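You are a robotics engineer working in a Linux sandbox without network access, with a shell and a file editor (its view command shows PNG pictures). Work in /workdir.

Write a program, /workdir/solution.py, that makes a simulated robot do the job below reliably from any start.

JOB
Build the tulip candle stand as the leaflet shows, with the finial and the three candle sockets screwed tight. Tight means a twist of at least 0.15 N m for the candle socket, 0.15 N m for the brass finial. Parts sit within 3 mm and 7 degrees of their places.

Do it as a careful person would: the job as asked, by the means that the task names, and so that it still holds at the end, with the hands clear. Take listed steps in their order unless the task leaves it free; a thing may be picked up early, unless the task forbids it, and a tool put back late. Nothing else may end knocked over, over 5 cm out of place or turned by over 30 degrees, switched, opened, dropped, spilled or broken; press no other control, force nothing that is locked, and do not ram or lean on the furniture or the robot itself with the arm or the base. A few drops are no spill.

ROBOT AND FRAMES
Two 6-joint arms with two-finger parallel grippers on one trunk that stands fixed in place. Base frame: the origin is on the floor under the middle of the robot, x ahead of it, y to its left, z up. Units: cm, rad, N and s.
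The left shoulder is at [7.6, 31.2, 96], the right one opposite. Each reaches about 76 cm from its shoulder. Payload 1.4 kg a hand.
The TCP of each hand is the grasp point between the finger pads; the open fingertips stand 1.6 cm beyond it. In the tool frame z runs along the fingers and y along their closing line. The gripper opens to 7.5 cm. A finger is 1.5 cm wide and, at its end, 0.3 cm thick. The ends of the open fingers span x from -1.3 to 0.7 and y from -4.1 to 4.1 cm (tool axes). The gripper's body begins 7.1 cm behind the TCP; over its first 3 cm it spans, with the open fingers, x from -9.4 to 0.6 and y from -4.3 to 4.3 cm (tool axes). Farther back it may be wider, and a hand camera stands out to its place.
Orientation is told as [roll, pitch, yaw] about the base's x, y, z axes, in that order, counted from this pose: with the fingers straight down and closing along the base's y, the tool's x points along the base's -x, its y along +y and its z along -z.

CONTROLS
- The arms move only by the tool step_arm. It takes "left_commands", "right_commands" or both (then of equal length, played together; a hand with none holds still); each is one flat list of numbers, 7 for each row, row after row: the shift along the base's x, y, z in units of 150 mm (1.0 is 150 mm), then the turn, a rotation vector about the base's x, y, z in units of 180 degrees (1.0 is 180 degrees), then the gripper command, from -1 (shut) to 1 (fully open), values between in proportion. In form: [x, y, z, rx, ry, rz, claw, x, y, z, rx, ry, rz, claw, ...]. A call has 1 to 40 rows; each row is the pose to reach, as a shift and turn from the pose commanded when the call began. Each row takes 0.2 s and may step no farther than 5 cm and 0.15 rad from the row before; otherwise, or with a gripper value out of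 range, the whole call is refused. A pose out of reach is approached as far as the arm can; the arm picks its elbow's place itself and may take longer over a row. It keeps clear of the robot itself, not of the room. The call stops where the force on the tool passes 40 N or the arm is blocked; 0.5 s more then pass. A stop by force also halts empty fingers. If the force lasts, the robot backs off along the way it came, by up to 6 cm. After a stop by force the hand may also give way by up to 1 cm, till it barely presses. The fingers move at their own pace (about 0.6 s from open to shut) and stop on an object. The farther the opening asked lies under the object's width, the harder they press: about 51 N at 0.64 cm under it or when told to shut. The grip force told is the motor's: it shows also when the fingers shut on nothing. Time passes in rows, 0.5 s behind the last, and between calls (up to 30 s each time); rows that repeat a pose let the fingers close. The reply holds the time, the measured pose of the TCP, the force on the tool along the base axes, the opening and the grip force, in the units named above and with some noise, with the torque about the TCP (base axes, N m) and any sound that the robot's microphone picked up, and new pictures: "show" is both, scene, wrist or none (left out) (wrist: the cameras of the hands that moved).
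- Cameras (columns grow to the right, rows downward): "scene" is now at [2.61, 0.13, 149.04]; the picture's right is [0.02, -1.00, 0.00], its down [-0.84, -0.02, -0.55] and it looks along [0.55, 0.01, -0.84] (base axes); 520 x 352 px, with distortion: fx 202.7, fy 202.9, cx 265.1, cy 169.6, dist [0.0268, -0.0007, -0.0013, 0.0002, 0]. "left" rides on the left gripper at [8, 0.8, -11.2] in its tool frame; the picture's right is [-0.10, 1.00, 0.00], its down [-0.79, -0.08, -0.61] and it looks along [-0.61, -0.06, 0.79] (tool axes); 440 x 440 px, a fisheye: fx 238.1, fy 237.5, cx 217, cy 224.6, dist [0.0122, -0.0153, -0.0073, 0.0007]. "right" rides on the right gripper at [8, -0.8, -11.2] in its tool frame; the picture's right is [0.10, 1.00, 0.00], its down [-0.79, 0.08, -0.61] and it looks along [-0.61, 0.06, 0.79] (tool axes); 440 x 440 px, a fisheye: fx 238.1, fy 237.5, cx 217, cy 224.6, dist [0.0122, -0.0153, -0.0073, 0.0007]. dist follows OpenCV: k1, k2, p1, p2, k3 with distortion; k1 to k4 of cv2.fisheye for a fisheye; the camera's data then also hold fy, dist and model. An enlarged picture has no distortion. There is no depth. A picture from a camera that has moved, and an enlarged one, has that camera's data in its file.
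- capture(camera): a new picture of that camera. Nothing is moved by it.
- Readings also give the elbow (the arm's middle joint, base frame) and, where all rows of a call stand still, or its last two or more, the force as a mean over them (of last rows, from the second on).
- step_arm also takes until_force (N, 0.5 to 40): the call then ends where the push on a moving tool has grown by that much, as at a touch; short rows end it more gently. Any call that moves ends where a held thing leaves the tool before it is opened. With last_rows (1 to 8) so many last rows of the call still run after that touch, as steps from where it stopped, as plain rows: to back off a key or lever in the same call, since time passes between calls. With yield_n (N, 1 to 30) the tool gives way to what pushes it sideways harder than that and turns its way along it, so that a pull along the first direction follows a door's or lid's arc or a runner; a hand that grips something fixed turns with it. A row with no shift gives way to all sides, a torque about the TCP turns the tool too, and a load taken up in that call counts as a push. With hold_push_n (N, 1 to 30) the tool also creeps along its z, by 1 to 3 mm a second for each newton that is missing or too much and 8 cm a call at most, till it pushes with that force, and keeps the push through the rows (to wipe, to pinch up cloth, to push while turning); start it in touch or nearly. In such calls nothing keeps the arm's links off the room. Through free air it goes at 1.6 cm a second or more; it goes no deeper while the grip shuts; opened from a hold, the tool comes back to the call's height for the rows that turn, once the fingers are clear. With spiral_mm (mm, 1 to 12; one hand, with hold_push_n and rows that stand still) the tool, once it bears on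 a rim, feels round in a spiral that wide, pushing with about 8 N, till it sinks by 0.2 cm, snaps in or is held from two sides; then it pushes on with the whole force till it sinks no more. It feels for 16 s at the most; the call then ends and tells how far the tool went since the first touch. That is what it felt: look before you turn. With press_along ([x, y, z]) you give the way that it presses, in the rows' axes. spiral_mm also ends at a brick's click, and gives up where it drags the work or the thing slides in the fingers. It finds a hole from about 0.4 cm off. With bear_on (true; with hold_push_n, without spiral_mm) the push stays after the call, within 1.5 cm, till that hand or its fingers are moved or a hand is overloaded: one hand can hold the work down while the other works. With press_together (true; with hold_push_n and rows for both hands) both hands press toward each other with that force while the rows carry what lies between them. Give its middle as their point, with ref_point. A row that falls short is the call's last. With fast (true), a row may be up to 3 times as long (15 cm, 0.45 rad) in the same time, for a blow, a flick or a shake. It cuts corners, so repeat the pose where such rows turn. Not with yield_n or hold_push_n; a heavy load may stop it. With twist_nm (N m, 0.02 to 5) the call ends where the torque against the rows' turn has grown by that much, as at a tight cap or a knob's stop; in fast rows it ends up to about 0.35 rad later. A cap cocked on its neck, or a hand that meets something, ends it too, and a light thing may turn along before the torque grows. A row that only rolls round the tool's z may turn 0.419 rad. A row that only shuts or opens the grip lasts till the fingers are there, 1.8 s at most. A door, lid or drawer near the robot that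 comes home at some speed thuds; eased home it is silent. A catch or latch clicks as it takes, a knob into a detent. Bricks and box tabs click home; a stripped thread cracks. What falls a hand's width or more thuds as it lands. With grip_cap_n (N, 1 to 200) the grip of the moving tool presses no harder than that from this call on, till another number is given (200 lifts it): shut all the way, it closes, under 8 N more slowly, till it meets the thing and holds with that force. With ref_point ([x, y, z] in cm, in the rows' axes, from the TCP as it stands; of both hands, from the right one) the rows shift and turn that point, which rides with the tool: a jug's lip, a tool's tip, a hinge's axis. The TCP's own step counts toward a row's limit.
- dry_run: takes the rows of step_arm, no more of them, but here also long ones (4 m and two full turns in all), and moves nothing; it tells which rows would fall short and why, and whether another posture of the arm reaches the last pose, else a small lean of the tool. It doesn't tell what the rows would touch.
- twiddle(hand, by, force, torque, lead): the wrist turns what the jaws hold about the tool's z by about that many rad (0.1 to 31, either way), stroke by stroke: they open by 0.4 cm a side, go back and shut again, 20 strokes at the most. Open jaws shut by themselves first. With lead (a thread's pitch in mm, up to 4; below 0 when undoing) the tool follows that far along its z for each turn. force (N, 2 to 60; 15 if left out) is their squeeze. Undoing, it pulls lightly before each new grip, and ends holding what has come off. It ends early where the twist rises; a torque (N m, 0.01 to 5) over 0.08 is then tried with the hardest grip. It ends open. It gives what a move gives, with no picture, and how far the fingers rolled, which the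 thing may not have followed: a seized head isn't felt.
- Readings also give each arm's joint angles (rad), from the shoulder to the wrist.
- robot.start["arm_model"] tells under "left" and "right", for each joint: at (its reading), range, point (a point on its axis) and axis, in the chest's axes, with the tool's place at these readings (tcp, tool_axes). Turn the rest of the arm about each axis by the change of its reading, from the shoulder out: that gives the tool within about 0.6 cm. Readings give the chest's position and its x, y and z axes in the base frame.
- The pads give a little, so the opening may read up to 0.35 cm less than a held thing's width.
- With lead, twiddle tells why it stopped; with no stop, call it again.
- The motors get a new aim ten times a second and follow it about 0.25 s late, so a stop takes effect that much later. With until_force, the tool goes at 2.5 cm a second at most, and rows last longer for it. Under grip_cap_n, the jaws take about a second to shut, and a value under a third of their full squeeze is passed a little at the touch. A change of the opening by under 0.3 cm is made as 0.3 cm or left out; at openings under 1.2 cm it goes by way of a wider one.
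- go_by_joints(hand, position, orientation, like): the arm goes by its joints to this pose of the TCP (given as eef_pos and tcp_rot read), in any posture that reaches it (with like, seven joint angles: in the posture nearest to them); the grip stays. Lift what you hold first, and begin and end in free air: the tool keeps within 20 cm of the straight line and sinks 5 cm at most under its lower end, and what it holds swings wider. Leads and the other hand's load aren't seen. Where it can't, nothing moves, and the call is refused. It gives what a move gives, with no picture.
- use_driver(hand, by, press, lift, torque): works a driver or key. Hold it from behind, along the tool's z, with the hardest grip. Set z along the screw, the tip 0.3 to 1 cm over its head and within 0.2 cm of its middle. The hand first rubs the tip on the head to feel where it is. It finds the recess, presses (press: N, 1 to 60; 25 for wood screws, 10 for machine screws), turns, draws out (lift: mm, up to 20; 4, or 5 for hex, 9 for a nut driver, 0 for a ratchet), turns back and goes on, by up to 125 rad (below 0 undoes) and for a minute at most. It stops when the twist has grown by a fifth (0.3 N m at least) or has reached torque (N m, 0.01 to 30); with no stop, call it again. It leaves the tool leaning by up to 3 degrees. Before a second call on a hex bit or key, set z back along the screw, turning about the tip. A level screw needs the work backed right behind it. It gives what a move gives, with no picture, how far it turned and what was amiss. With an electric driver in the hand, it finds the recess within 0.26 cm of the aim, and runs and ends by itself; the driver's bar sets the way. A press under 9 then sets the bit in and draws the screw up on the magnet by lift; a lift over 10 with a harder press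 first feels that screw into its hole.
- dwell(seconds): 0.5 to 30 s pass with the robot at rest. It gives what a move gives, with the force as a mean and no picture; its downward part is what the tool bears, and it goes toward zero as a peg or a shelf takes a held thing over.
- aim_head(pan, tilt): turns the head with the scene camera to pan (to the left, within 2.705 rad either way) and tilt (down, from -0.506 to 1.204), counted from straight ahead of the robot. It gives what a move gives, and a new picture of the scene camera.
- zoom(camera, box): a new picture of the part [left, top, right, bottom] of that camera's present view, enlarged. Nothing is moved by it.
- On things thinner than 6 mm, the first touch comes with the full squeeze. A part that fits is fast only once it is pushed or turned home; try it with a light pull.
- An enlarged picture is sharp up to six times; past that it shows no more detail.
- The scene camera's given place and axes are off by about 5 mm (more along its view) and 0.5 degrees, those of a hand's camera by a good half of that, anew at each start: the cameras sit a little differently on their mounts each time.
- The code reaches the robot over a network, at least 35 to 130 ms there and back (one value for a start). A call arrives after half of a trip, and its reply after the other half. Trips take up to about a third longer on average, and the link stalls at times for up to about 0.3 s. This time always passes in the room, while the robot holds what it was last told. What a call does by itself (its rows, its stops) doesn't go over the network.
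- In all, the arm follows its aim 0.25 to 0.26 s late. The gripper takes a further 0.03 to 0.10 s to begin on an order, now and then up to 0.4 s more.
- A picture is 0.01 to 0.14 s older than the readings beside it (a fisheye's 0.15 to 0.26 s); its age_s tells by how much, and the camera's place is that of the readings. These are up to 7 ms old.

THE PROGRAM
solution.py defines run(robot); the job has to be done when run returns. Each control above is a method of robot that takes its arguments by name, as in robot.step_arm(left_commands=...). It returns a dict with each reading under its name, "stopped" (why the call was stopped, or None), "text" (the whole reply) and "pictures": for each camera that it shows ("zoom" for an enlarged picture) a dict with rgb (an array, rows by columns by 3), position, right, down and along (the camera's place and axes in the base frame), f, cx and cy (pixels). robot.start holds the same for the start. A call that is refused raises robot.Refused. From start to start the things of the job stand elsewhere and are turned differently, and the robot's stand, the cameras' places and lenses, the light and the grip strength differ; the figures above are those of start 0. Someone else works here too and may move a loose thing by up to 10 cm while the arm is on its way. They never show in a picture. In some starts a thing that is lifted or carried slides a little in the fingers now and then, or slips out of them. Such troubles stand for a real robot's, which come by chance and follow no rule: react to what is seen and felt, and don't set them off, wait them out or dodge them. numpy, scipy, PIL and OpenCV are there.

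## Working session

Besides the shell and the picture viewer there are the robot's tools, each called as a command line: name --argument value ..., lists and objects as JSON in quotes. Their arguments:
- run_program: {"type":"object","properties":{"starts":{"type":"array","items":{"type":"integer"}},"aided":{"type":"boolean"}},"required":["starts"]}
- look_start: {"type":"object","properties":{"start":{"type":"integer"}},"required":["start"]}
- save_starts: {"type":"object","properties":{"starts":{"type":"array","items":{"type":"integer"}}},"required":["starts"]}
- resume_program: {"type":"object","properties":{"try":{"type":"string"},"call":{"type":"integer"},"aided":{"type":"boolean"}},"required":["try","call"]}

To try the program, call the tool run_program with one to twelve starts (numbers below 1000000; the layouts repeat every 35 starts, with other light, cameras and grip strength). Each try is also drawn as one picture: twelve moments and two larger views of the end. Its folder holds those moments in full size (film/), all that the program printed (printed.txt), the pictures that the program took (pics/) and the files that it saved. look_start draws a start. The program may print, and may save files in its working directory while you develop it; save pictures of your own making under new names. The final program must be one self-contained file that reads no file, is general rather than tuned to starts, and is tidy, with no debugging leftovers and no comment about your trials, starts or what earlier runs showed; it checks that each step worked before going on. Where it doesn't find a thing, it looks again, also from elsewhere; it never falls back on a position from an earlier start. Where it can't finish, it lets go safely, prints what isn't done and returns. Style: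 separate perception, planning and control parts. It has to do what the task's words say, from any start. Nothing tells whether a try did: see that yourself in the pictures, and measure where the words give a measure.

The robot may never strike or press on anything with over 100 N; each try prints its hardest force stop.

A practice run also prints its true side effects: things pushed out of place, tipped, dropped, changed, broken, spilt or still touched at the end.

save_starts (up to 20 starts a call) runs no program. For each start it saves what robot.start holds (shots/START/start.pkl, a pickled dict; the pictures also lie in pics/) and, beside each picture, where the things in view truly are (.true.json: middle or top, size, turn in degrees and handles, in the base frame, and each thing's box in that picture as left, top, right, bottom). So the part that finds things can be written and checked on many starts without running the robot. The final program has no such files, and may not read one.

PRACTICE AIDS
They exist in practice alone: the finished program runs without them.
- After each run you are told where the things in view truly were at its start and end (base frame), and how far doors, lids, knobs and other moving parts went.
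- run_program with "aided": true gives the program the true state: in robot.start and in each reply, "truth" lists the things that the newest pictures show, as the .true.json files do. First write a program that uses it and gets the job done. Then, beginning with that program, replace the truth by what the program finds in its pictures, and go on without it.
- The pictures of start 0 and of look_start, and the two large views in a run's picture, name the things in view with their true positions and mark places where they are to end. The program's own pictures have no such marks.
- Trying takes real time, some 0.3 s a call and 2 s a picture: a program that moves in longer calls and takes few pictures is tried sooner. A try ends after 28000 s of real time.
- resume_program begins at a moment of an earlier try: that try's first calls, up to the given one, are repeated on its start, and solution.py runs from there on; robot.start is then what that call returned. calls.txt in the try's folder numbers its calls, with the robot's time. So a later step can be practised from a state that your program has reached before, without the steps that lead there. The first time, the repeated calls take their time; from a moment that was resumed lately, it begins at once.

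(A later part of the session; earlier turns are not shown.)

run_program --starts '[32,33,34,211,216,217,218,230,210,213,222,232]' --aided false

```text
start 32: the program ran to its end; ended at 2630 s after 1221 calls; force stops 0; side effects: none; picture: runs/033_start32/film.png
truly, at the start (base frame, cm): candle stand foot middle [43.8, -5.5, 81.9], turned -99.0 degrees; wax pan middle [26.7, -30.7, 75.1], turned -94.0 degrees; short candle middle [26.9, 19.3, 77.7], turned -96.0 degrees; red tulip glass middle [26.1, -40.0, 79.1], turned -94.0 degrees; brass branch middle [45.0, 26.3, 77.0], turned -96.0 degrees; brass branch middle [36.5, 27.3, 77.0], turned -96.0 degrees; wax pan middle [35.3, -31.3, 75.1], turned -94.0 degrees; short candle middle [35.4, 18.3, 77.7], turned -96.0 degrees; red tulip glass middle [43.2, -41.2, 79.1], turned -94.0 degrees; red tulip glass middle [34.6, -40.6, 79.1], turned -94.0 degrees; wax pan middle [43.9, -31.9, 75.1], turned -94.0 degrees; short candle middle [44.0, 17.3, 77.7], turned -96.0 degrees; brass branch middle [27.9, 28.3, 77.0], turned -96.0 degrees; locking disc middle [37.7, 11.5, 75.1], turned -96.0 degrees; candle socket middle [27.2, -23.0, 75.9], turned -94.0 degrees; candle socket middle [35.8, -23.6, 75.9], turned -94.0 degrees
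truly, at the end (base frame, cm): candle stand foot middle [27.9, -5.4, 81.9], turned -154.0 degrees; wax pan middle [19.6, -4.7, 88.6], turned -56.0 degrees; short candle middle [31.7, -12.8, 92.7], turned -49.0 degrees; red tulip glass middle [32.5, 1.7, 92.8], turned -73.0 degrees; brass branch middle [30.8, -1.0, 86.9], turned 56.0 degrees; wax pan middle [32.6, 1.7, 88.6], turned 18.0 degrees; short candle middle [32.6, 1.6, 92.7], turned -86.0 degrees; red tulip glass middle [19.6, -4.7, 92.8], turned -14.0 degrees; red tulip glass middle [31.6, -12.7, 92.8], turned -83.0 degrees; wax pan middle [31.7, -12.7, 88.6], turned 6.0 degrees; short candle middle [19.6, -4.8, 92.7], turned -146.0 degrees; brass branch middle [30.2, -10.0, 86.9], turned -63.0 degrees; locking disc middle [27.9, -5.4, 88.1], turned -95.0 degrees; candle socket middle [32.6, 1.6, 89.6], turned 48.0 degrees; candle socket middle [19.5, -4.7, 89.6], turned -20.0 degrees; brass finial middle [27.9, -5.3, 90.8], turned -83.0 degrees
The candle stand is built.

start 33: the program ran to its end; ended at 2585 s after 1223 calls; force stops 1, the hardest at 40 N; side effects: none; picture: runs/033_start33/film.png
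truly, at the start (base frame, cm): candle stand foot middle [50.1, -3.9, 81.9], turned -106.0 degrees; wax pan middle [32.0, -29.7, 75.1], turned -91.0 degrees; short candle middle [32.7, 23.2, 77.7], turned -85.0 degrees; red tulip glass middle [31.9, -39.0, 79.1], turned -91.0 degrees; brass branch middle [49.0, 33.7, 77.0], turned -85.0 degrees; brass branch middle [40.5, 33.0, 77.0], turned -85.0 degrees; wax pan middle [40.6, -29.9, 75.1], turned -91.0 degrees; short candle middle [41.2, 23.9, 77.7], turned -85.0 degrees; red tulip glass middle [49.1, -39.3, 79.1], turned -91.0 degrees; red tulip glass middle [40.5, -39.2, 79.1], turned -91.0 degrees; wax pan middle [49.2, -30.0, 75.1], turned -91.0 degrees; short candle middle [49.8, 24.6, 77.7], turned -85.0 degrees; brass branch middle [31.9, 32.2, 77.0], turned -85.0 degrees; locking disc middle [44.8, 17.7, 75.1], turned -85.0 degrees; candle socket middle [32.1, -22.0, 75.9], turned -91.0 degrees; candle socket middle [40.7, -22.2, 75.9], turned -91.0 degrees
truly, at the end (base frame, cm): candle stand foot middle [33.8, -4.1, 81.9], turned -97.0 degrees; wax pan middle [42.0, -5.1, 88.6], turned -46.0 degrees; short candle middle [42.0, -5.1, 92.7], turned -47.0 degrees; red tulip glass middle [42.0, -5.1, 92.8], turned -82.0 degrees; brass branch middle [31.6, 0.8, 86.9], turned 113.0 degrees; brass branch middle [30.5, -8.2, 86.9], turned -127.0 degrees; wax pan middle [30.3, 3.7, 88.6], turned 28.0 degrees; short candle middle [28.6, -10.7, 92.7], turned -136.0 degrees; red tulip glass middle [28.7, -10.7, 92.8], turned -41.0 degrees; red tulip glass middle [30.5, 3.7, 92.8], turned -40.0 degrees; wax pan middle [28.6, -10.7, 88.6], turned 31.0 degrees; short candle middle [30.4, 3.6, 92.7], turned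 -135.0 degrees; brass branch middle [38.8, -4.7, 86.9], turned -7.0 degrees; locking disc middle [33.7, -4.1, 88.1], turned -110.0 degrees; candle socket middle [28.6, -10.7, 89.6], turned -36.0 degrees; brass finial middle [33.7, -4.0, 90.8], turned -109.0 degrees
Trouble: stopped in row 13 (right hand): the force on the tool passed its limit at 40 N (the readings are from after the stop); the commanded pose is now the measured one
The candle stand is built.

start 34: the program ran to its end; ended at 2607 s after 1273 calls; force stops 0; side effects: none; picture: runs/033_start34/film.png
truly, at the start (base frame, cm): candle stand foot middle [49.8, 1.4, 81.9], turned -109.0 degrees; wax pan middle [36.7, -24.6, 75.1], turned -87.0 degrees; short candle middle [37.2, 31.9, 77.7], turned -91.0 degrees; red tulip glass middle [37.2, -33.9, 79.1], turned -87.0 degrees; brass branch middle [54.5, 40.7, 77.0], turned -91.0 degrees; brass branch middle [45.9, 40.8, 77.0], turned -91.0 degrees; wax pan middle [45.3, -24.2, 75.1], turned -87.0 degrees; short candle middle [45.8, 31.8, 77.7], turned -91.0 degrees; red tulip glass middle [54.4, -33.1, 79.1], turned -87.0 degrees; red tulip glass middle [45.8, -33.5, 79.1], turned -87.0 degrees; wax pan middle [53.9, -23.8, 75.1], turned -87.0 degrees; short candle middle [54.4, 31.7, 77.7], turned -91.0 degrees; brass branch middle [37.3, 40.9, 77.0], turned -91.0 degrees; locking disc middle [48.7, 25.2, 75.1], turned -91.0 degrees; candle socket middle [36.4, -16.9, 75.9], turned -87.0 degrees; candle socket middle [45.0, -16.5, 75.9], turned -87.0 degrees
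truly, at the end (base frame, cm): candle stand foot middle [39.1, -3.4, 81.9], turned -116.0 degrees; wax pan middle [38.4, 5.0, 88.6], turned -32.0 degrees; short candle middle [46.6, -7.1, 92.7], turned -94.0 degrees; red tulip glass middle [38.4, 4.9, 92.8], turned -67.0 degrees; brass branch middle [38.6, 1.8, 86.9], turned 94.0 degrees; brass branch middle [34.6, -6.2, 86.9], turned -148.0 degrees; wax pan middle [46.5, -7.2, 88.6], turned 16.0 degrees; short candle middle [32.0, -7.8, 92.7], turned -162.0 degrees; red tulip glass middle [32.0, -7.8, 92.8], turned -48.0 degrees; red tulip glass middle [46.5, -7.0, 92.8], turned -46.0 degrees; wax pan middle [31.9, -7.9, 88.6], turned 52.0 degrees; short candle middle [38.4, 5.0, 92.7], turned -133.0 degrees; brass branch middle [43.7, -5.7, 86.9], turned -26.0 degrees; locking disc middle [39.0, -3.4, 88.1], turned -121.0 degrees; brass finial middle [39.0, -3.4, 90.8], turned -142.0 degrees; brass branch tray middle [48.8, 34.2, 75.2], turned -91.0 degrees
Trouble: stopped in row 1 (right hand): the held thing left the tool; the commanded pose is now the measured one
The candle stand is built.

start 211: the program ran to its end; ended at 2446 s after 1166 calls; force stops 0; side effects: none; picture: runs/033_start211/film.png
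truly, at the start (base frame, cm): candle stand foot middle [46.0, -9.5, 81.9], turned -77.0 degrees; wax pan middle [30.8, -36.4, 75.1], turned -90.0 degrees; short candle middle [31.0, 20.0, 77.7], turned -90.0 degrees; red tulip glass middle [30.8, -45.7, 79.1], turned -90.0 degrees; brass branch middle [48.2, 29.1, 77.0], turned -90.0 degrees; brass branch middle [39.6, 29.0, 77.0], turned -90.0 degrees; wax pan middle [39.4, -36.4, 75.1], turned -90.0 degrees; short candle middle [39.6, 20.0, 77.7], turned -90.0 degrees; red tulip glass middle [48.0, -45.7, 79.1], turned -90.0 degrees; red tulip glass middle [39.4, -45.7, 79.1], turned -90.0 degrees; wax pan middle [48.0, -36.4, 75.1], turned -90.0 degrees; short candle middle [48.2, 20.0, 77.7], turned -90.0 degrees; brass branch middle [31.0, 29.0, 77.0], turned -90.0 degrees; locking disc middle [42.6, 13.5, 75.1], turned -90.0 degrees; candle socket middle [30.8, -28.7, 75.9], turned -90.0 degrees; candle socket middle [39.4, -28.7, 75.9], turned -90.0 degrees
truly, at the end (base frame, cm): candle stand foot middle [33.2, -5.4, 81.9], turned -83.0 degrees; wax pan middle [29.8, -13.0, 88.6], turned -59.0 degrees; short candle middle [41.5, -4.5, 92.7], turned -40.0 degrees; red tulip glass middle [41.6, -4.4, 92.8], turned -58.0 degrees; brass branch middle [30.0, -1.2, 86.9], turned 127.0 degrees; brass branch middle [31.1, -10.2, 86.9], turned -114.0 degrees; wax pan middle [41.5, -4.4, 88.6], turned 20.0 degrees; short candle middle [29.8, -13.1, 92.7], turned -129.0 degrees; red tulip glass middle [29.8, -13.0, 92.8], turned -30.0 degrees; red tulip glass middle [28.1, 1.3, 92.8], turned -21.0 degrees; wax pan middle [28.1, 1.3, 88.6], turned 39.0 degrees; short candle middle [28.1, 1.2, 92.7], turned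 -128.0 degrees; brass branch middle [38.3, -4.8, 86.9], turned 6.0 degrees; locking disc middle [33.2, -5.4, 88.1], turned -71.0 degrees; candle socket middle [41.5, -4.4, 89.6], turned 37.0 degrees; candle socket middle [28.1, 1.3, 89.6], turned -20.0 degrees
Trouble: the locking disc is not where it was
The candle stand is built.

start 216: the program ran to its end; ended at 419 s after 217 calls; force stops 0; side effects: none; picture: runs/033_start216/film.png
truly, at the start (base frame, cm): candle stand foot middle [52.5, 16.7, 81.9], turned -70.0 degrees; wax pan middle [40.9, -15.9, 75.1], turned -89.0 degrees; short candle middle [41.5, 40.9, 77.7], turned -94.0 degrees; red tulip glass middle [41.0, -25.2, 79.1], turned -89.0 degrees; brass branch middle [59.3, 48.8, 77.0], turned -94.0 degrees; brass branch middle [50.7, 49.4, 77.0], turned -94.0 degrees; wax pan middle [49.5, -15.7, 75.1], turned -89.0 degrees; short candle middle [50.1, 40.3, 77.7], turned -94.0 degrees; red tulip glass middle [58.2, -24.9, 79.1], turned -89.0 degrees; red tulip glass middle [49.6, -25.0, 79.1], turned -89.0 degrees; wax pan middle [58.1, -15.6, 75.1], turned -89.0 degrees; short candle middle [58.7, 39.8, 77.7], turned -94.0 degrees; brass branch middle [42.1, 49.9, 77.0], turned -94.0 degrees; locking disc middle [52.7, 33.6, 75.1], turned -94.0 degrees; candle socket middle [40.8, -8.2, 75.9], turned -89.0 degrees; candle socket middle [49.4, -8.0, 75.9], turned -89.0 degrees
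truly, at the end (base frame, cm): candle stand foot middle [42.7, 6.7, 81.9], turned -103.0 degrees; wax pan middle [40.9, -15.9, 75.1], turned -89.0 degrees; short candle middle [41.5, 40.9, 77.7], turned -94.0 degrees; red tulip glass middle [41.0, -25.2, 79.1], turned -89.0 degrees; brass branch middle [39.0, 2.9, 86.9], turned -133.0 degrees; brass branch middle [47.7, 5.6, 86.9], turned -13.0 degrees; wax pan middle [49.5, -15.7, 75.1], turned -89.0 degrees; short candle middle [50.1, 40.3, 77.7], turned -94.0 degrees; red tulip glass middle [58.2, -24.9, 79.1], turned -89.0 degrees; red tulip glass middle [49.6, -25.0, 79.1], turned -89.0 degrees; wax pan middle [58.1, -15.6, 75.1], turned -89.0 degrees; short candle middle [58.7, 39.8, 77.7], turned -94.0 degrees; brass branch middle [42.1, 49.9, 77.0], turned -94.0 degrees; locking disc middle [52.7, 33.6, 75.1], turned -94.0 degrees; candle socket middle [40.8, -8.2, 75.9], turned -89.0 degrees; candle socket middle [49.4, -8.0, 75.9], turned -89.0 degrees
Trouble: stopped in row 13 (right hand): the arm was blocked; the commanded pose is now the measured one
Trouble: no arm can take a branch to its place
Trouble: no arm can take a branch to its place
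Trouble: no arm can take a branch to its place
Trouble: no arm can take a branch to its place
Trouble: no arm can take a branch to its place
Trouble: no arm can take a branch to its place
Trouble: no arm can take a branch to its place
Trouble: no arm can take a branch to its place
Giving up: no attempt worked
Not done: 1 x branch, 1 x locking disc, 1 x finial, 3 x wax pan, 3 x candle socket, 3 x candle, 3 x glass

start 217: the program ran to its end; ended at 2552 s after 1115 calls; force stops 0; side effects: none; picture: runs/033_start217/film.png
truly, at the start (base frame, cm): candle stand foot middle [41.4, -2.8, 81.9], turned -90.0 degrees; wax pan middle [26.8, -30.3, 75.1], turned -86.0 degrees; short candle middle [26.9, 23.6, 77.7], turned -85.0 degrees; red tulip glass middle [27.4, -39.6, 79.1], turned -86.0 degrees; brass branch middle [43.3, 34.0, 77.0], turned -85.0 degrees; brass branch middle [34.7, 33.3, 77.0], turned -85.0 degrees; wax pan middle [35.4, -29.7, 75.1], turned -86.0 degrees; short candle middle [35.5, 24.3, 77.7], turned -85.0 degrees; red tulip glass middle [44.5, -38.5, 79.1], turned -86.0 degrees; red tulip glass middle [36.0, -39.0, 79.1], turned -86.0 degrees; wax pan middle [43.9, -29.2, 75.1], turned -86.0 degrees; short candle middle [44.0, 25.0, 77.7], turned -85.0 degrees; brass branch middle [26.2, 32.6, 77.0], turned -85.0 degrees; locking disc middle [39.0, 18.1, 75.1], turned -85.0 degrees; candle socket middle [26.3, -22.6, 75.9], turned -86.0 degrees; candle socket middle [34.9, -22.1, 75.9], turned -86.0 degrees
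truly, at the end (base frame, cm): candle stand foot middle [28.4, -2.9, 81.9], turned -41.0 degrees; wax pan middle [31.0, -10.9, 88.6], turned -79.0 degrees; short candle middle [31.1, -10.9, 92.7], turned -46.0 degrees; red tulip glass middle [33.8, 3.3, 92.8], turned -77.0 degrees; brass branch middle [31.8, 0.9, 86.9], turned 49.0 degrees; wax pan middle [33.8, 3.3, 88.6], turned 52.0 degrees; short candle middle [33.9, 3.3, 92.7], turned -158.0 degrees; red tulip glass middle [31.1, -10.9, 92.8], turned -38.0 degrees; red tulip glass middle [20.2, -1.4, 92.8], turned -47.0 degrees; wax pan middle [20.2, -1.4, 88.6], turned 47.0 degrees; short candle middle [20.2, -1.5, 92.7], turned -146.0 degrees; brass branch middle [30.1, -8.0, 86.9], turned -72.0 degrees; locking disc middle [28.4, -3.0, 88.1], turned -46.0 degrees; candle socket middle [20.2, -1.4, 89.6], turned 59.0 degrees; brass finial middle [28.4, -3.0, 90.8], turned -72.0 degrees; tulip glass tray middle [38.4, -31.0, 74.7], turned -86.0 degrees
The candle stand is built.

start 218: the program ran to its end; ended at 2659 s after 1309 calls; force stops 0; side effects: none; picture: runs/033_start218/film.png
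truly, at the start (base frame, cm): candle stand foot middle [52.0, 0.2, 81.9], turned -63.0 degrees; wax pan middle [41.5, -26.6, 75.1], turned -90.0 degrees; short candle middle [43.3, 25.6, 77.7], turned -90.0 degrees; red tulip glass middle [41.5, -35.9, 79.1], turned -90.0 degrees; brass branch middle [60.5, 34.7, 77.0], turned -90.0 degrees; brass branch middle [51.9, 34.7, 77.0], turned -90.0 degrees; wax pan middle [50.1, -26.6, 75.1], turned -90.0 degrees; short candle middle [51.9, 25.6, 77.7], turned -90.0 degrees; red tulip glass middle [58.7, -35.9, 79.1], turned -90.0 degrees; red tulip glass middle [50.1, -35.9, 79.1], turned -90.0 degrees; wax pan middle [58.7, -26.6, 75.1], turned -90.0 degrees; short candle middle [60.5, 25.7, 77.7], turned -90.0 degrees; brass branch middle [43.3, 34.7, 77.0], turned -90.0 degrees; locking disc middle [54.9, 19.2, 75.1], turned -90.0 degrees; candle socket middle [41.6, -18.9, 75.9], turned -90.0 degrees; candle socket middle [50.2, -18.9, 75.9], turned -90.0 degrees
truly, at the end (base frame, cm): candle stand foot middle [44.2, -0.4, 81.9], turned -111.0 degrees; wax pan middle [52.0, -3.3, 88.6], turned -33.0 degrees; short candle middle [52.0, -3.2, 92.7], turned -118.0 degrees; red tulip glass middle [52.0, -3.1, 92.8], turned -21.0 degrees; brass branch middle [43.2, 4.8, 86.9], turned 101.0 degrees; brass branch middle [40.1, -3.7, 86.9], turned -140.0 degrees; wax pan middle [42.6, 7.9, 88.6], turned 28.0 degrees; short candle middle [37.7, -5.6, 92.7], turned -130.0 degrees; red tulip glass middle [37.8, -5.6, 92.8], turned -38.0 degrees; red tulip glass middle [42.6, 7.8, 92.8], turned -40.0 degrees; wax pan middle [37.8, -5.6, 88.6], turned 21.0 degrees; short candle middle [42.6, 7.9, 92.7], turned -111.0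 degrees; brass branch middle [49.0, -2.1, 86.9], turned -21.0 degrees; locking disc middle [44.2, -0.3, 88.1], turned -38.0 degrees; brass finial middle [44.1, -0.3, 90.8], turned -109.0 degrees; tulip glass tray middle [53.1, -28.1, 74.7], turned -90.0 degrees
The candle stand is built.

start 230: the program ran to its end; ended at 2404 s after 1110 calls; force stops 0; side effects: none; picture: runs/033_start230/film.png
truly, at the start (base frame, cm): candle stand foot middle [42.9, -2.2, 81.9], turned -108.0 degrees; wax pan middle [31.0, -30.2, 75.1], turned -91.0 degrees; short candle middle [32.7, 23.7, 77.7], turned -84.0 degrees; red tulip glass middle [30.9, -39.5, 79.1], turned -91.0 degrees; brass branch middle [49.0, 34.4, 77.0], turned -84.0 degrees; brass branch middle [40.4, 33.6, 77.0], turned -84.0 degrees; wax pan middle [39.6, -30.4, 75.1], turned -91.0 degrees; short candle middle [41.3, 24.6, 77.7], turned -84.0 degrees; red tulip glass middle [48.1, -39.8, 79.1], turned -91.0 degrees; red tulip glass middle [39.5, -39.6, 79.1], turned -91.0 degrees; wax pan middle [48.2, -30.5, 75.1], turned -91.0 degrees; short candle middle [49.8, 25.4, 77.7], turned -84.0 degrees; brass branch middle [31.8, 32.8, 77.0], turned -84.0 degrees; locking disc middle [44.9, 18.4, 75.1], turned -84.0 degrees; candle socket middle [31.1, -22.5, 75.9], turned -91.0 degrees; candle socket middle [39.7, -22.7, 75.9], turned -91.0 degrees
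truly, at the end (base frame, cm): candle stand foot middle [35.1, -3.2, 81.9], turned -109.0 degrees; wax pan middle [28.8, -8.8, 88.6], turned -54.0 degrees; short candle middle [43.0, -5.7, 92.7], turned -52.0 degrees; red tulip glass middle [33.3, 5.1, 92.8], turned -68.0 degrees; brass branch middle [33.9, 2.0, 86.9], turned 102.0 degrees; brass branch middle [31.2, -6.6, 86.9], turned -138.0 degrees; wax pan middle [33.3, 5.1, 88.6], turned 30.0 degrees; short candle middle [28.9, -8.8, 92.7], turned -136.0 degrees; red tulip glass middle [28.9, -8.7, 92.8], turned -41.0 degrees; red tulip glass middle [43.1, -5.7, 92.8], turned -40.0 degrees; wax pan middle [43.0, -5.8, 88.6], turned 12.0 degrees; short candle middle [33.3, 5.0, 92.7], turned -117.0 degrees; brass branch middle [40.0, -4.7, 86.9], turned -18.0 degrees; locking disc middle [35.1, -3.1, 88.1], turned -132.0 degrees; candle socket middle [43.0, -5.7, 89.6], turned -42.0 degrees; candle socket middle [28.8, -8.8, 89.6], turned -31.0 degrees
The candle stand is built.

start 210: the program ran to its end; ended at 2621 s after 1290 calls; force stops 0; side effects: none; picture: runs/033_start210/film.png
truly, at the start (base frame, cm): candle stand foot middle [48.1, 2.4, 81.9], turned -118.0 degrees; wax pan middle [37.9, -23.6, 75.1], turned -93.0 degrees; short candle middle [36.4, 26.8, 77.7], turned -92.0 degrees; red tulip glass middle [37.4, -32.8, 79.1], turned -93.0 degrees; brass branch middle [53.9, 35.2, 77.0], turned -92.0 degrees; brass branch middle [45.4, 35.6, 77.0], turned -92.0 degrees; wax pan middle [46.5, -24.0, 75.1], turned -93.0 degrees; short candle middle [45.0, 26.5, 77.7], turned -92.0 degrees; red tulip glass middle [54.6, -33.7, 79.1], turned -93.0 degrees; red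 tulip glass middle [46.0, -33.3, 79.1], turned -93.0 degrees; wax pan middle [55.1, -24.4, 75.1], turned -93.0 degrees; short candle middle [53.6, 26.2, 77.7], turned -92.0 degrees; brass branch middle [36.8, 35.9, 77.0], turned -92.0 degrees; locking disc middle [47.7, 19.9, 75.1], turned -92.0 degrees; candle socket middle [38.3, -15.9, 75.9], turned -93.0 degrees; candle socket middle [46.9, -16.3, 75.9], turned -93.0 degrees
truly, at the end (base frame, cm): candle stand foot middle [39.5, -2.5, 81.9], turned -111.0 degrees; wax pan middle [38.2, 5.8, 88.6], turned -43.0 degrees; short candle middle [47.2, -5.6, 92.7], turned -71.0 degrees; red tulip glass middle [38.2, 5.8, 92.8], turned -64.0 degrees; brass branch middle [38.7, 2.7, 86.9], turned 99.0 degrees; brass branch middle [35.3, -5.7, 86.9], turned -142.0 degrees; wax pan middle [47.3, -5.5, 88.6], turned 8.0 degrees; short candle middle [32.9, -7.7, 92.7], turned -142.0 degrees; red tulip glass middle [32.9, -7.5, 92.8], turned -53.0 degrees; red tulip glass middle [47.3, -5.6, 92.8], turned -60.0 degrees; wax pan middle [32.9, -7.6, 88.6], turned 15.0 degrees; short candle middle [38.1, 5.8, 92.7], turned -131.0 degrees; brass branch middle [44.3, -4.4, 86.9], turned -22.0 degrees; locking disc middle [39.4, -2.4, 88.1], turned -123.0 degrees; brass finial middle [39.4, -2.4, 90.8], turned -105.0 degrees; brass branch tray middle [48.1, 28.9, 75.2], turned -92.0 degrees
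The candle stand is built.

start 213: the program ran to its end; ended at 2578 s after 1268 calls; force stops 0; side effects: none; picture: runs/033_start213/film.png
truly, at the start (base frame, cm): candle stand foot middle [51.6, 6.4, 81.9], turned -104.0 degrees; wax pan middle [38.1, -22.5, 75.1], turned -91.0 degrees; short candle middle [37.8, 30.1, 77.7], turned -86.0 degrees; red tulip glass middle [38.0, -31.8, 79.1], turned -91.0 degrees; brass branch middle [54.3, 40.3, 77.0], turned -86.0 degrees; brass branch middle [45.8, 39.7, 77.0], turned -86.0 degrees; wax pan middle [46.7, -22.6, 75.1], turned -91.0 degrees; short candle middle [46.3, 30.7, 77.7], turned -86.0 degrees; red tulip glass middle [55.2, -32.0, 79.1], turned -91.0 degrees; red tulip glass middle [46.6, -31.9, 79.1], turned -91.0 degrees; wax pan middle [55.3, -22.7, 75.1], turned -91.0 degrees; short candle middle [54.9, 31.2, 77.7], turned -86.0 degrees; brass branch middle [37.2, 39.1, 77.0], turned -86.0 degrees; locking disc middle [49.8, 24.4, 75.1], turned -86.0 degrees; candle socket middle [38.2, -14.8, 75.9], turned -91.0 degrees; candle socket middle [46.8, -14.9, 75.9], turned -91.0 degrees
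truly, at the end (base frame, cm): candle stand foot middle [39.7, -0.6, 81.9], turned -112.0 degrees; wax pan middle [38.4, 7.7, 88.6], turned -36.0 degrees; short candle middle [47.5, -3.6, 92.7], turned -165.0 degrees; red tulip glass middle [38.4, 7.7, 92.8], turned -9.0 degrees; brass branch middle [38.9, 4.6, 86.9], turned 99.0 degrees; brass branch middle [35.6, -3.8, 86.9], turned -141.0 degrees; wax pan middle [47.5, -3.7, 88.6], turned -55.0 degrees; short candle middle [33.2, -5.8, 92.7], turned -136.0 degrees; red tulip glass middle [33.1, -5.8, 92.8], turned -50.0 degrees; red tulip glass middle [47.5, -3.5, 92.8], turned -60.0 degrees; wax pan middle [33.2, -5.8, 88.6], turned -44.0 degrees; short candle middle [38.4, 7.7, 92.7], turned -116.0 degrees; brass branch middle [44.5, -2.5, 86.9], turned -21.0 degrees; locking disc middle [39.7, -0.5, 88.1], turned -66.0 degrees; brass finial middle [39.6, -0.6, 90.8], turned -141.0 degrees; brass branch tray middle [49.2, 33.4, 75.2], turned -86.0 degrees
Trouble: stopped in row 10 (right hand): the held thing left the tool; the commanded pose is now the measured one
The candle stand is built.

start 222: the program ran to its end; ended at 2464 s after 1157 calls; force stops 0; side effects: none; picture: runs/033_start222/film.png
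truly, at the start (base frame, cm): candle stand foot middle [49.2, 2.2, 81.9], turned -69.0 degrees; wax pan middle [36.7, -25.9, 75.1], turned -93.0 degrees; short candle middle [37.5, 31.9, 77.7], turned -94.0 degrees; red tulip glass middle [36.2, -35.2, 79.1], turned -93.0 degrees; brass branch middle [55.4, 39.5, 77.0], turned -94.0 degrees; brass branch middle [46.8, 40.2, 77.0], turned -94.0 degrees; wax pan middle [45.3, -26.4, 75.1], turned -93.0 degrees; short candle middle [46.1, 31.2, 77.7], turned -94.0 degrees; red tulip glass middle [53.4, -36.2, 79.1], turned -93.0 degrees; red tulip glass middle [44.8, -35.7, 79.1], turned -93.0 degrees; wax pan middle [53.9, -26.9, 75.1], turned -93.0 degrees; short candle middle [54.7, 30.5, 77.7], turned -94.0 degrees; brass branch middle [38.2, 40.9, 77.0], turned -94.0 degrees; locking disc middle [48.6, 24.5, 75.1], turned -94.0 degrees; candle socket middle [37.2, -18.2, 75.9], turned -93.0 degrees; candle socket middle [45.8, -18.7, 75.9], turned -93.0 degrees
truly, at the end (base frame, cm): candle stand foot middle [38.6, -3.7, 81.9], turned -106.0 degrees; wax pan middle [46.5, -5.9, 88.6], turned -60.0 degrees; short candle middle [46.5, -6.0, 92.7], turned -96.0 degrees; red tulip glass middle [46.5, -5.9, 92.8], turned -83.0 degrees; brass branch middle [37.2, 1.4, 86.9], turned 104.0 degrees; brass branch middle [43.5, -5.1, 86.9], turned -17.0 degrees; wax pan middle [36.4, 4.4, 88.6], turned 31.0 degrees; short candle middle [32.4, -9.4, 92.7], turned -155.0 degrees; red tulip glass middle [32.5, -9.3, 92.8], turned -44.0 degrees; red tulip glass middle [36.5, 4.5, 92.8], turned -32.0 degrees; wax pan middle [32.4, -9.4, 88.6], turned 19.0 degrees; short candle middle [36.4, 4.4, 92.7], turned -134.0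 degrees; brass branch middle [34.7, -7.3, 86.9], turned -137.0 degrees; locking disc middle [38.5, -3.7, 88.1], turned -121.0 degrees; brass finial middle [38.5, -3.6, 90.8], turned -159.0 degrees; brass branch tray middle [49.3, 33.5, 75.2], turned -94.0 degrees
The candle stand is built.

start 232: the program ran to its end; ended at 2491 s after 1169 calls; force stops 0; side effects: none; picture: runs/033_start232/film.png
truly, at the start (base frame, cm): candle stand foot middle [45.0, -6.5, 81.9], turned -114.0 degrees; wax pan middle [31.9, -31.6, 75.1], turned -88.0 degrees; short candle middle [32.3, 26.5, 77.7], turned -93.0 degrees; red tulip glass middle [32.3, -40.9, 79.1], turned -88.0 degrees; brass branch middle [50.0, 34.6, 77.0], turned -93.0 degrees; brass branch middle [41.4, 35.0, 77.0], turned -93.0 degrees; wax pan middle [40.5, -31.3, 75.1], turned -88.0 degrees; short candle middle [40.9, 26.0, 77.7], turned -93.0 degrees; red tulip glass middle [49.5, -40.3, 79.1], turned -88.0 degrees; red tulip glass middle [40.9, -40.6, 79.1], turned -88.0 degrees; wax pan middle [49.1, -31.0, 75.1], turned -88.0 degrees; short candle middle [49.5, 25.5, 77.7], turned -93.0 degrees; brass branch middle [32.8, 35.5, 77.0], turned -93.0 degrees; locking disc middle [43.5, 19.3, 75.1], turned -93.0 degrees; candle socket middle [31.7, -23.9, 75.9], turned -88.0 degrees; candle socket middle [40.2, -23.6, 75.9], turned -88.0 degrees
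truly, at the end (base frame, cm): candle stand foot middle [34.4, -4.5, 81.9], turned -66.0 degrees; wax pan middle [42.0, -1.1, 88.6], turned -61.0 degrees; short candle middle [33.5, -12.8, 92.7], turned 147.0 degrees; red tulip glass middle [42.0, -1.1, 92.8], turned -77.0 degrees; brass branch middle [39.1, -2.4, 86.9], turned 23.0 degrees; brass branch middle [30.1, -1.4, 86.9], turned 144.0 degrees; wax pan middle [27.7, 0.5, 88.6], turned 12.0 degrees; short candle middle [42.0, -1.2, 92.7], turned -134.0 degrees; red tulip glass middle [33.3, -12.8, 92.8], turned -49.0 degrees; red tulip glass middle [27.7, 0.5, 92.8], turned -28.0 degrees; wax pan middle [33.5, -12.8, 88.6], turned 5.0 degrees; short candle middle [27.7, 0.4, 92.7], turned -143.0 degrees; brass branch middle [33.8, -9.7, 86.9], turned -96.0 degrees; locking disc middle [34.4, -4.5, 88.1], turned -73.0 degrees; candle socket middle [27.6, 0.4, 89.6], turned -20.0 degrees; brass finial middle [34.4, -4.5, 90.8], turned -97.0 degrees
The candle stand is built.
```

```bash
cd /workdir; cmp solution.py old/solution_033.py && echo same; ls runs/033_start216 runs/033_start216/pics | head -40; cat runs/033_start216/printed.txt | head -5; sed -n 150,217p runs/033_start216/calls.txt | awk '{printf "%s %s %s; ", $1,$2,$4}'
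```

```text
same
runs/033_start216:
calls.txt
film
film.png
pics
printed.txt
solution.py

runs/033_start216/pics:
000_left.json
000_left.png
000_right.json
000_right.png
000_scene.json
000_scene.png
003_scene.json
003_scene.png
004_zoom.json
004_zoom.png
005_zoom.json
005_zoom.png
006_zoom.json
006_zoom.png
009_left.json
009_left.png
011_left.json
011_left.png
012_zoom.json
012_zoom.png
015_zoom.json
015_zoom.png
019_right.json
019_right.png
022_right.json
022_right.png
023_zoom.json
023_zoom.png
025_zoom.json
025_zoom.png
031_zoom.json
Trouble: stopped in row 13 (right hand): the arm was blocked; the commanded pose is now the measured one
Trouble: no arm can take a branch to its place
Trouble: no arm can take a branch to its place
Trouble: no arm can take a branch to its place
Trouble: no arm can take a branch to its place
150 291.3 step_arm; 151 292.2 step_arm; 152 293.2 step_arm; 153 294.2 step_arm; 154 296.4 step_arm; 155 296.5 zoom; 156 296.6 zoom; 157 302.1 step_arm; 158 302.2 zoom; 159 302.3 zoom; 160 307.9 step_arm; 161 308.0 zoom; 162 308.1 zoom; 163 312.4 step_arm; 164 312.5 zoom; 165 312.6 zoom; 166 316.8 step_arm; 167 318.0 step_arm; 168 320.4 step_arm; 169 320.5 zoom; 170 320.6 zoom; 171 327.1 step_arm; 172 332.4 step_arm; 173 332.5 zoom; 174 332.6 zoom; 175 332.6 zoom; 176 341.1 zoom; 177 341.2 zoom; 178 341.2 zoom; 179 343.3 zoom; 180 343.4 zoom; 181 343.5 zoom; 182 351.8 zoom; 183 351.9 zoom; 184 352.0 zoom; 185 354.9 zoom; 186 354.9 zoom; 187 355.0 zoom; 188 365.5 zoom; 189 365.6 zoom; 190 365.7 zoom; 191 367.6 zoom; 192 367.7 zoom; 193 367.8 zoom; 194 381.5 zoom; 195 381.6 zoom; 196 381.7 zoom; 197 384.3 zoom; 198 384.4 zoom; 199 384.5 zoom; 200 393.5 zoom; 201 393.6 zoom; 202 393.7 zoom; 203 395.6 zoom; 204 395.7 zoom; 205 395.8 zoom; 206 404.1 zoom;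 207 404.2 zoom; 208 404.3 zoom; 209 406.1 zoom; 210 406.1 zoom; 211 406.2 zoom; 212 416.9 zoom; 213 417.0 zoom; 214 417.1 zoom; 215 419.1 zoom; 216 419.2 zoom; 217 419.3 zoom; 
```

View /workdir/runs/033_start216/film.png

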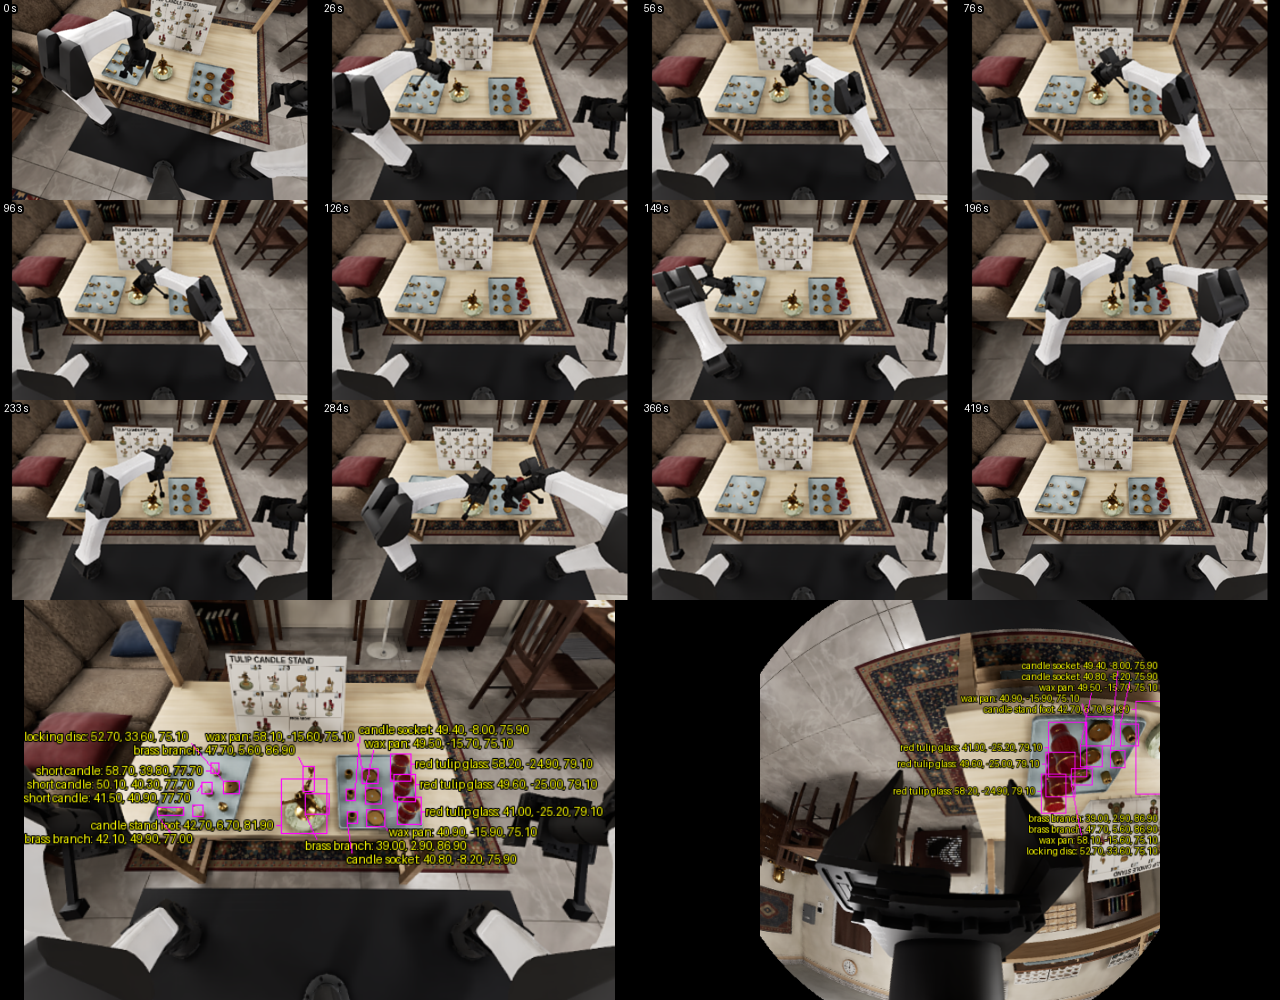

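```bash
cd /workdir && cmp solution.py old/solution_033.py && echo same && wc -l solution.py src/* && cat runs/033_start216/printed.txt | head -60 && ls runs/033_start216
```

```text
same
  2842 solution.py
   173 src/10_geom.py
   142 src/20_shape.py
   156 src/25_parts.py
   108 src/30_estimate.py
   365 src/35_fit.py
   120 src/37_find.py
   366 src/40_eyes.py
   434 src/50_plan.py
   324 src/60_arm.py
   423 src/70_skills.py
   231 src/80_job.py
  5684 total
Trouble: stopped in row 13 (right hand): the arm was blocked; the commanded pose is now the measured one
Trouble: no arm can take a branch to its place
Trouble: no arm can take a branch to its place
Trouble: no arm can take a branch to its place
Trouble: no arm can take a branch to its place
Trouble: no arm can take a branch to its place
Trouble: no arm can take a branch to its place
Trouble: no arm can take a branch to its place
Trouble: no arm can take a branch to its place
Giving up: no attempt worked
Not done: 1 x branch, 1 x locking disc, 1 x finial, 3 x wax pan, 3 x candle socket, 3 x candle, 3 x glass
calls.txt
film
film.png
pics
printed.txt
solution.py
```

```bash
cd /workdir && cat src/80_job*
```

```text
# =====================================================================================
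# The job
# =====================================================================================

class Job:
    """Goes through the leaflet, and starts a step over where it did not work."""

    ATTEMPTS = 8

    def __init__(self, robot):
        estimate, link = Estimate(), Link(robot)
        self.arms = [Arm(link, side, estimate) for side in ('left', 'right')]
        self.eyes = Eyes(link, estimate, self.arms)
        self.plan = Planner(self.eyes, self.arms)
        self.hands = Hands(self.eyes, self.plan)
        self.seats = {}

    def insist(self, step, *arguments):
        """Does a step; after trouble it takes the hands away, looks at everything again and starts the step over."""
        for attempt in range(self.ATTEMPTS):
            try:
                if attempt:
                    self.recover(keep_hold=attempt % 2 == 1)
                step(*arguments)
                for arm in self.arms:
                    arm.approve()
                return
            except Exception as trouble:
                print('Trouble:', trouble)
                self.plan.setbacks += [arm.at for arm in self.arms]
        raise Trouble('no attempt worked')

    def free_hands(self, keep_hold=False):
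        """Takes both hands clear of the work."""
        for arm in self.arms:
            part = arm.held
            if part and not arm.grips(part.kind):
                arm.grip(0)
            if part and arm.width < 0.25:
                arm.held = None
                self.eyes.lose(part)
            if not arm.held and arm.opening == 0:
                arm.grip(arm.width + 1.6)
            if self.hands.is_out(arm):
                with suppress(Stop):
                    arm.bear(arm.bearing_force)
                    self.hands.withdraw(arm, float(np.clip(self.plan.summit() + 3 - arm.at[2, 3], 0, 7)) + 1)
        self.rest_hands(keep_hold)

    def rest_hands(self, keep_hold=False):
        """Takes the hands to their rest: first the idle one, unless the other is in its way."""
        idle, busy = sorted(self.arms, key=lambda arm: (bool(arm.held), -np.linalg.norm((arm.at - self.eyes.foot.at)[:2, 3])))
        with suppress(NoWay):
            self.hands.rest(idle)
        for arm in (busy, idle):
            if arm.held and (arm.held.upended or not (keep_hold and arm.grips(arm.held.kind))):
                self.hands.put_down(arm)
            self.hands.rest(arm)

    def recover(self, keep_hold=False):
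        if self.eyes.layout:
            self.free_hands(keep_hold)
            for arm in self.arms:
                arm.fall_back()
            self.eyes.survey()
            self.examine()

    def examine(self):
        for part in self.eyes.loose:
            if part.rivals:
                self.hands.examine(part)

    def need(self, kind):
        """The parts of a kind that stand ready; if none is known, it looks for them with the hands' cameras too."""
        eyes = self.eyes
        ready = lambda: [part for part in eyes.parts if part.kind is kind and not part.seat]
        middle, *trays = eyes.layout.places
        for arm, place in zip(self.arms * 2, (*trays, middle, middle)):
            if not ready():
                self.hands.go(arm, self.plan.viewpoint(arm, np.r_[place, 0]), FULL_OPENING)
                eyes.search_with(arm)
                self.hands.rest(arm)
                self.examine()
        if not ready():
            raise Trouble('no %s is to be seen' % kind)
        return ready()

    def look_round(self):
        for arm in self.arms:
            arm.park_at(self.plan.rest_pose(arm))
        for pan, tilt in ((0.0, 1.0), (0.0, 0.85), (0.25, 1.1), (-0.25, 1.1)):
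            self.eyes.turn_head(pan, tilt)
            if self.eyes.map_trays():
                self.eyes.survey()
                return self.need(FOOT)
        raise Trouble('the trays are not to be seen')

    def calibrate(self, arm, tray):
        self.need(FOOT)
        self.hands.calibrate(arm, tray)
        self.hands.rest(arm)
        self.eyes.map_trays()
        self.examine()

    def place_foot(self):
        """Brings the foot to where both arms will reach all its branches."""
        self.need(FOOT)
        for _ in range(2):
            tow = self.plan.choose_tow()
            if tow is None:
                return
            if any(arm.held for arm in self.arms):
                self.rest_hands()
            self.hands.rest(self.plan.other(tow[0]))
            self.hands.tow(*tow)

    def fetch(self, seat):
        """Takes up a part for a seat and tells with which arm.

        One that lies awkwardly is first laid down in a better way; where it is hemmed in, a neighbour is moved.
        """
        self.rest_hands()
        self.eyes.remember()
        parts = [seat.part] if seat.part else self.need(seat.kind)
        choice = self.plan.choose_fetch(parts, seat)
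        neighbours = [other for other in self.eyes.near(parts[0].middle, parts[0].kind.size + 2) if other in self.eyes.loose]
        if choice is None and (move := self.plan.choose_fetch(parts) or self.plan.choose_fetch(neighbours)):
            self.hands.pick(*move)
            self.hands.put_down(move[0], seat if move[1] in parts else None)
            self.recover()
            choice = self.plan.choose_fetch(self.need(seat.kind), seat)
        if choice is None:
            raise Trouble('no arm can take a %s to its place' % seat.kind)
        self.hands.pick(*choice)
        return choice[0]

    def mount(self, seat):
        """Puts a part on a seat, screws it tight if it is of that kind, and checks it."""
        hands, plan, kind = self.hands, self.plan, seat.kind
        if len(self.eyes.stand) < 2:
            self.place_foot()
        if seat.part and kind.screws:
            arm = hands.regain(seat)
        else:
            arm = next((arm for arm in self.arms if arm.held and arm.held.kind is kind), None) or self.fetch(seat)
            azimuth = plan.choose_azimuth(arm, seat)
            hands.line_up(arm, seat, azimuth)
            (hands.feed if kind is BRANCH else hands.lower)(arm, seat, azimuth)
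            if kind.screws:
                hands.start_thread(arm, seat)
            hands.let_go(arm, seat)
        if kind.screws:
            hands.screw(arm, seat)
        hands.withdraw(arm, kind.lift)
        hands.check_seated(seat)
        seat.done = True

    def straighten(self):
        """Sets the branches in line again that the tightening of their sockets has turned in their pockets."""
        seats, beyond = [seat for seat in self.seats[SOCKET] if seat.done], 0.27
        self.look_over()
        for count in range(6):
            seat = max(seats, key=lambda seat: abs(seat.parent.skew))
            skew = seat.parent.skew
            if abs(skew) < (0.6 + 0.15 * count) * DEG:
                return
            self.hands.straighten(self.hands.regain(seat), seat, skew, beyond)
            self.look_over()
            beyond = np.clip(beyond + 0.7 * np.sign(skew) * seat.parent.skew * CUP_REACH, 0.1, 0.45)

    def look_over(self):
        self.rest_hands()
        self.hands.confirm(self.eyes.look_over(), self.eyes.foot)

    def prepare(self):
        self.insist(self.look_round)
        for arm, tray in zip(self.arms, self.eyes.layout.trays):
            self.insist(self.calibrate, arm, tray)
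        self.insist(self.place_foot)

    def assemble(self):
        """Fills all empty seats in the leaflet's order."""
        for kind, carrier, places, entry in LEAFLET:
            if kind not in self.seats:
                self.seats[kind] = [Seat(kind, part, place, entry)
                                    for part in self.eyes.stand if part.kind is carrier for place in places]
            while seats := [seat for seat in self.seats[kind] if not seat.done]:
                self.insist(self.mount, self.plan.choose_seat(seats))
                if kind is SOCKET:
                    with suppress(Trouble):
                        self.insist(self.straighten)

    def build(self):
        """Builds the stand, looks it over with the hands clear, and mends what is amiss."""
        self.prepare()
        for _ in range(2):
            self.assemble()
            self.insist(self.free_hands)
            missing = self.eyes.missing()
            if not missing:
                return
            for part in missing:
                self.eyes.lose(part)
            self.recover()

    def finish(self):
        """Takes the hands clear, and tells what is left undone."""
        for attempt in range(4):
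            try:
                for arm in self.arms:
                    if arm.held and attempt > 1:
                        self.hands.release(arm)
                self.free_hands()
                break
            except Exception as trouble:
                print('Trouble:', trouble)
        undone = [(kind.count - sum(seat.done for seat in self.seats.get(kind, [])), kind) for kind, *_ in LEAFLET]
        askew = sum(seat.done and abs(seat.part.skew) > 2.5 * DEG for seat in self.seats.get(BRANCH, []))
        undone = ['%d x %s' % entry for entry in undone + [(askew, 'setting a branch in line')] if entry[0]]
        print('Not done: ' + ', '.join(undone) if undone else 'The candle stand is built.')


def run(robot):
    job = Job(robot)
    try:
        job.build()
    except Exception as trouble:
        print('Giving up:', trouble)
    job.finish()
```

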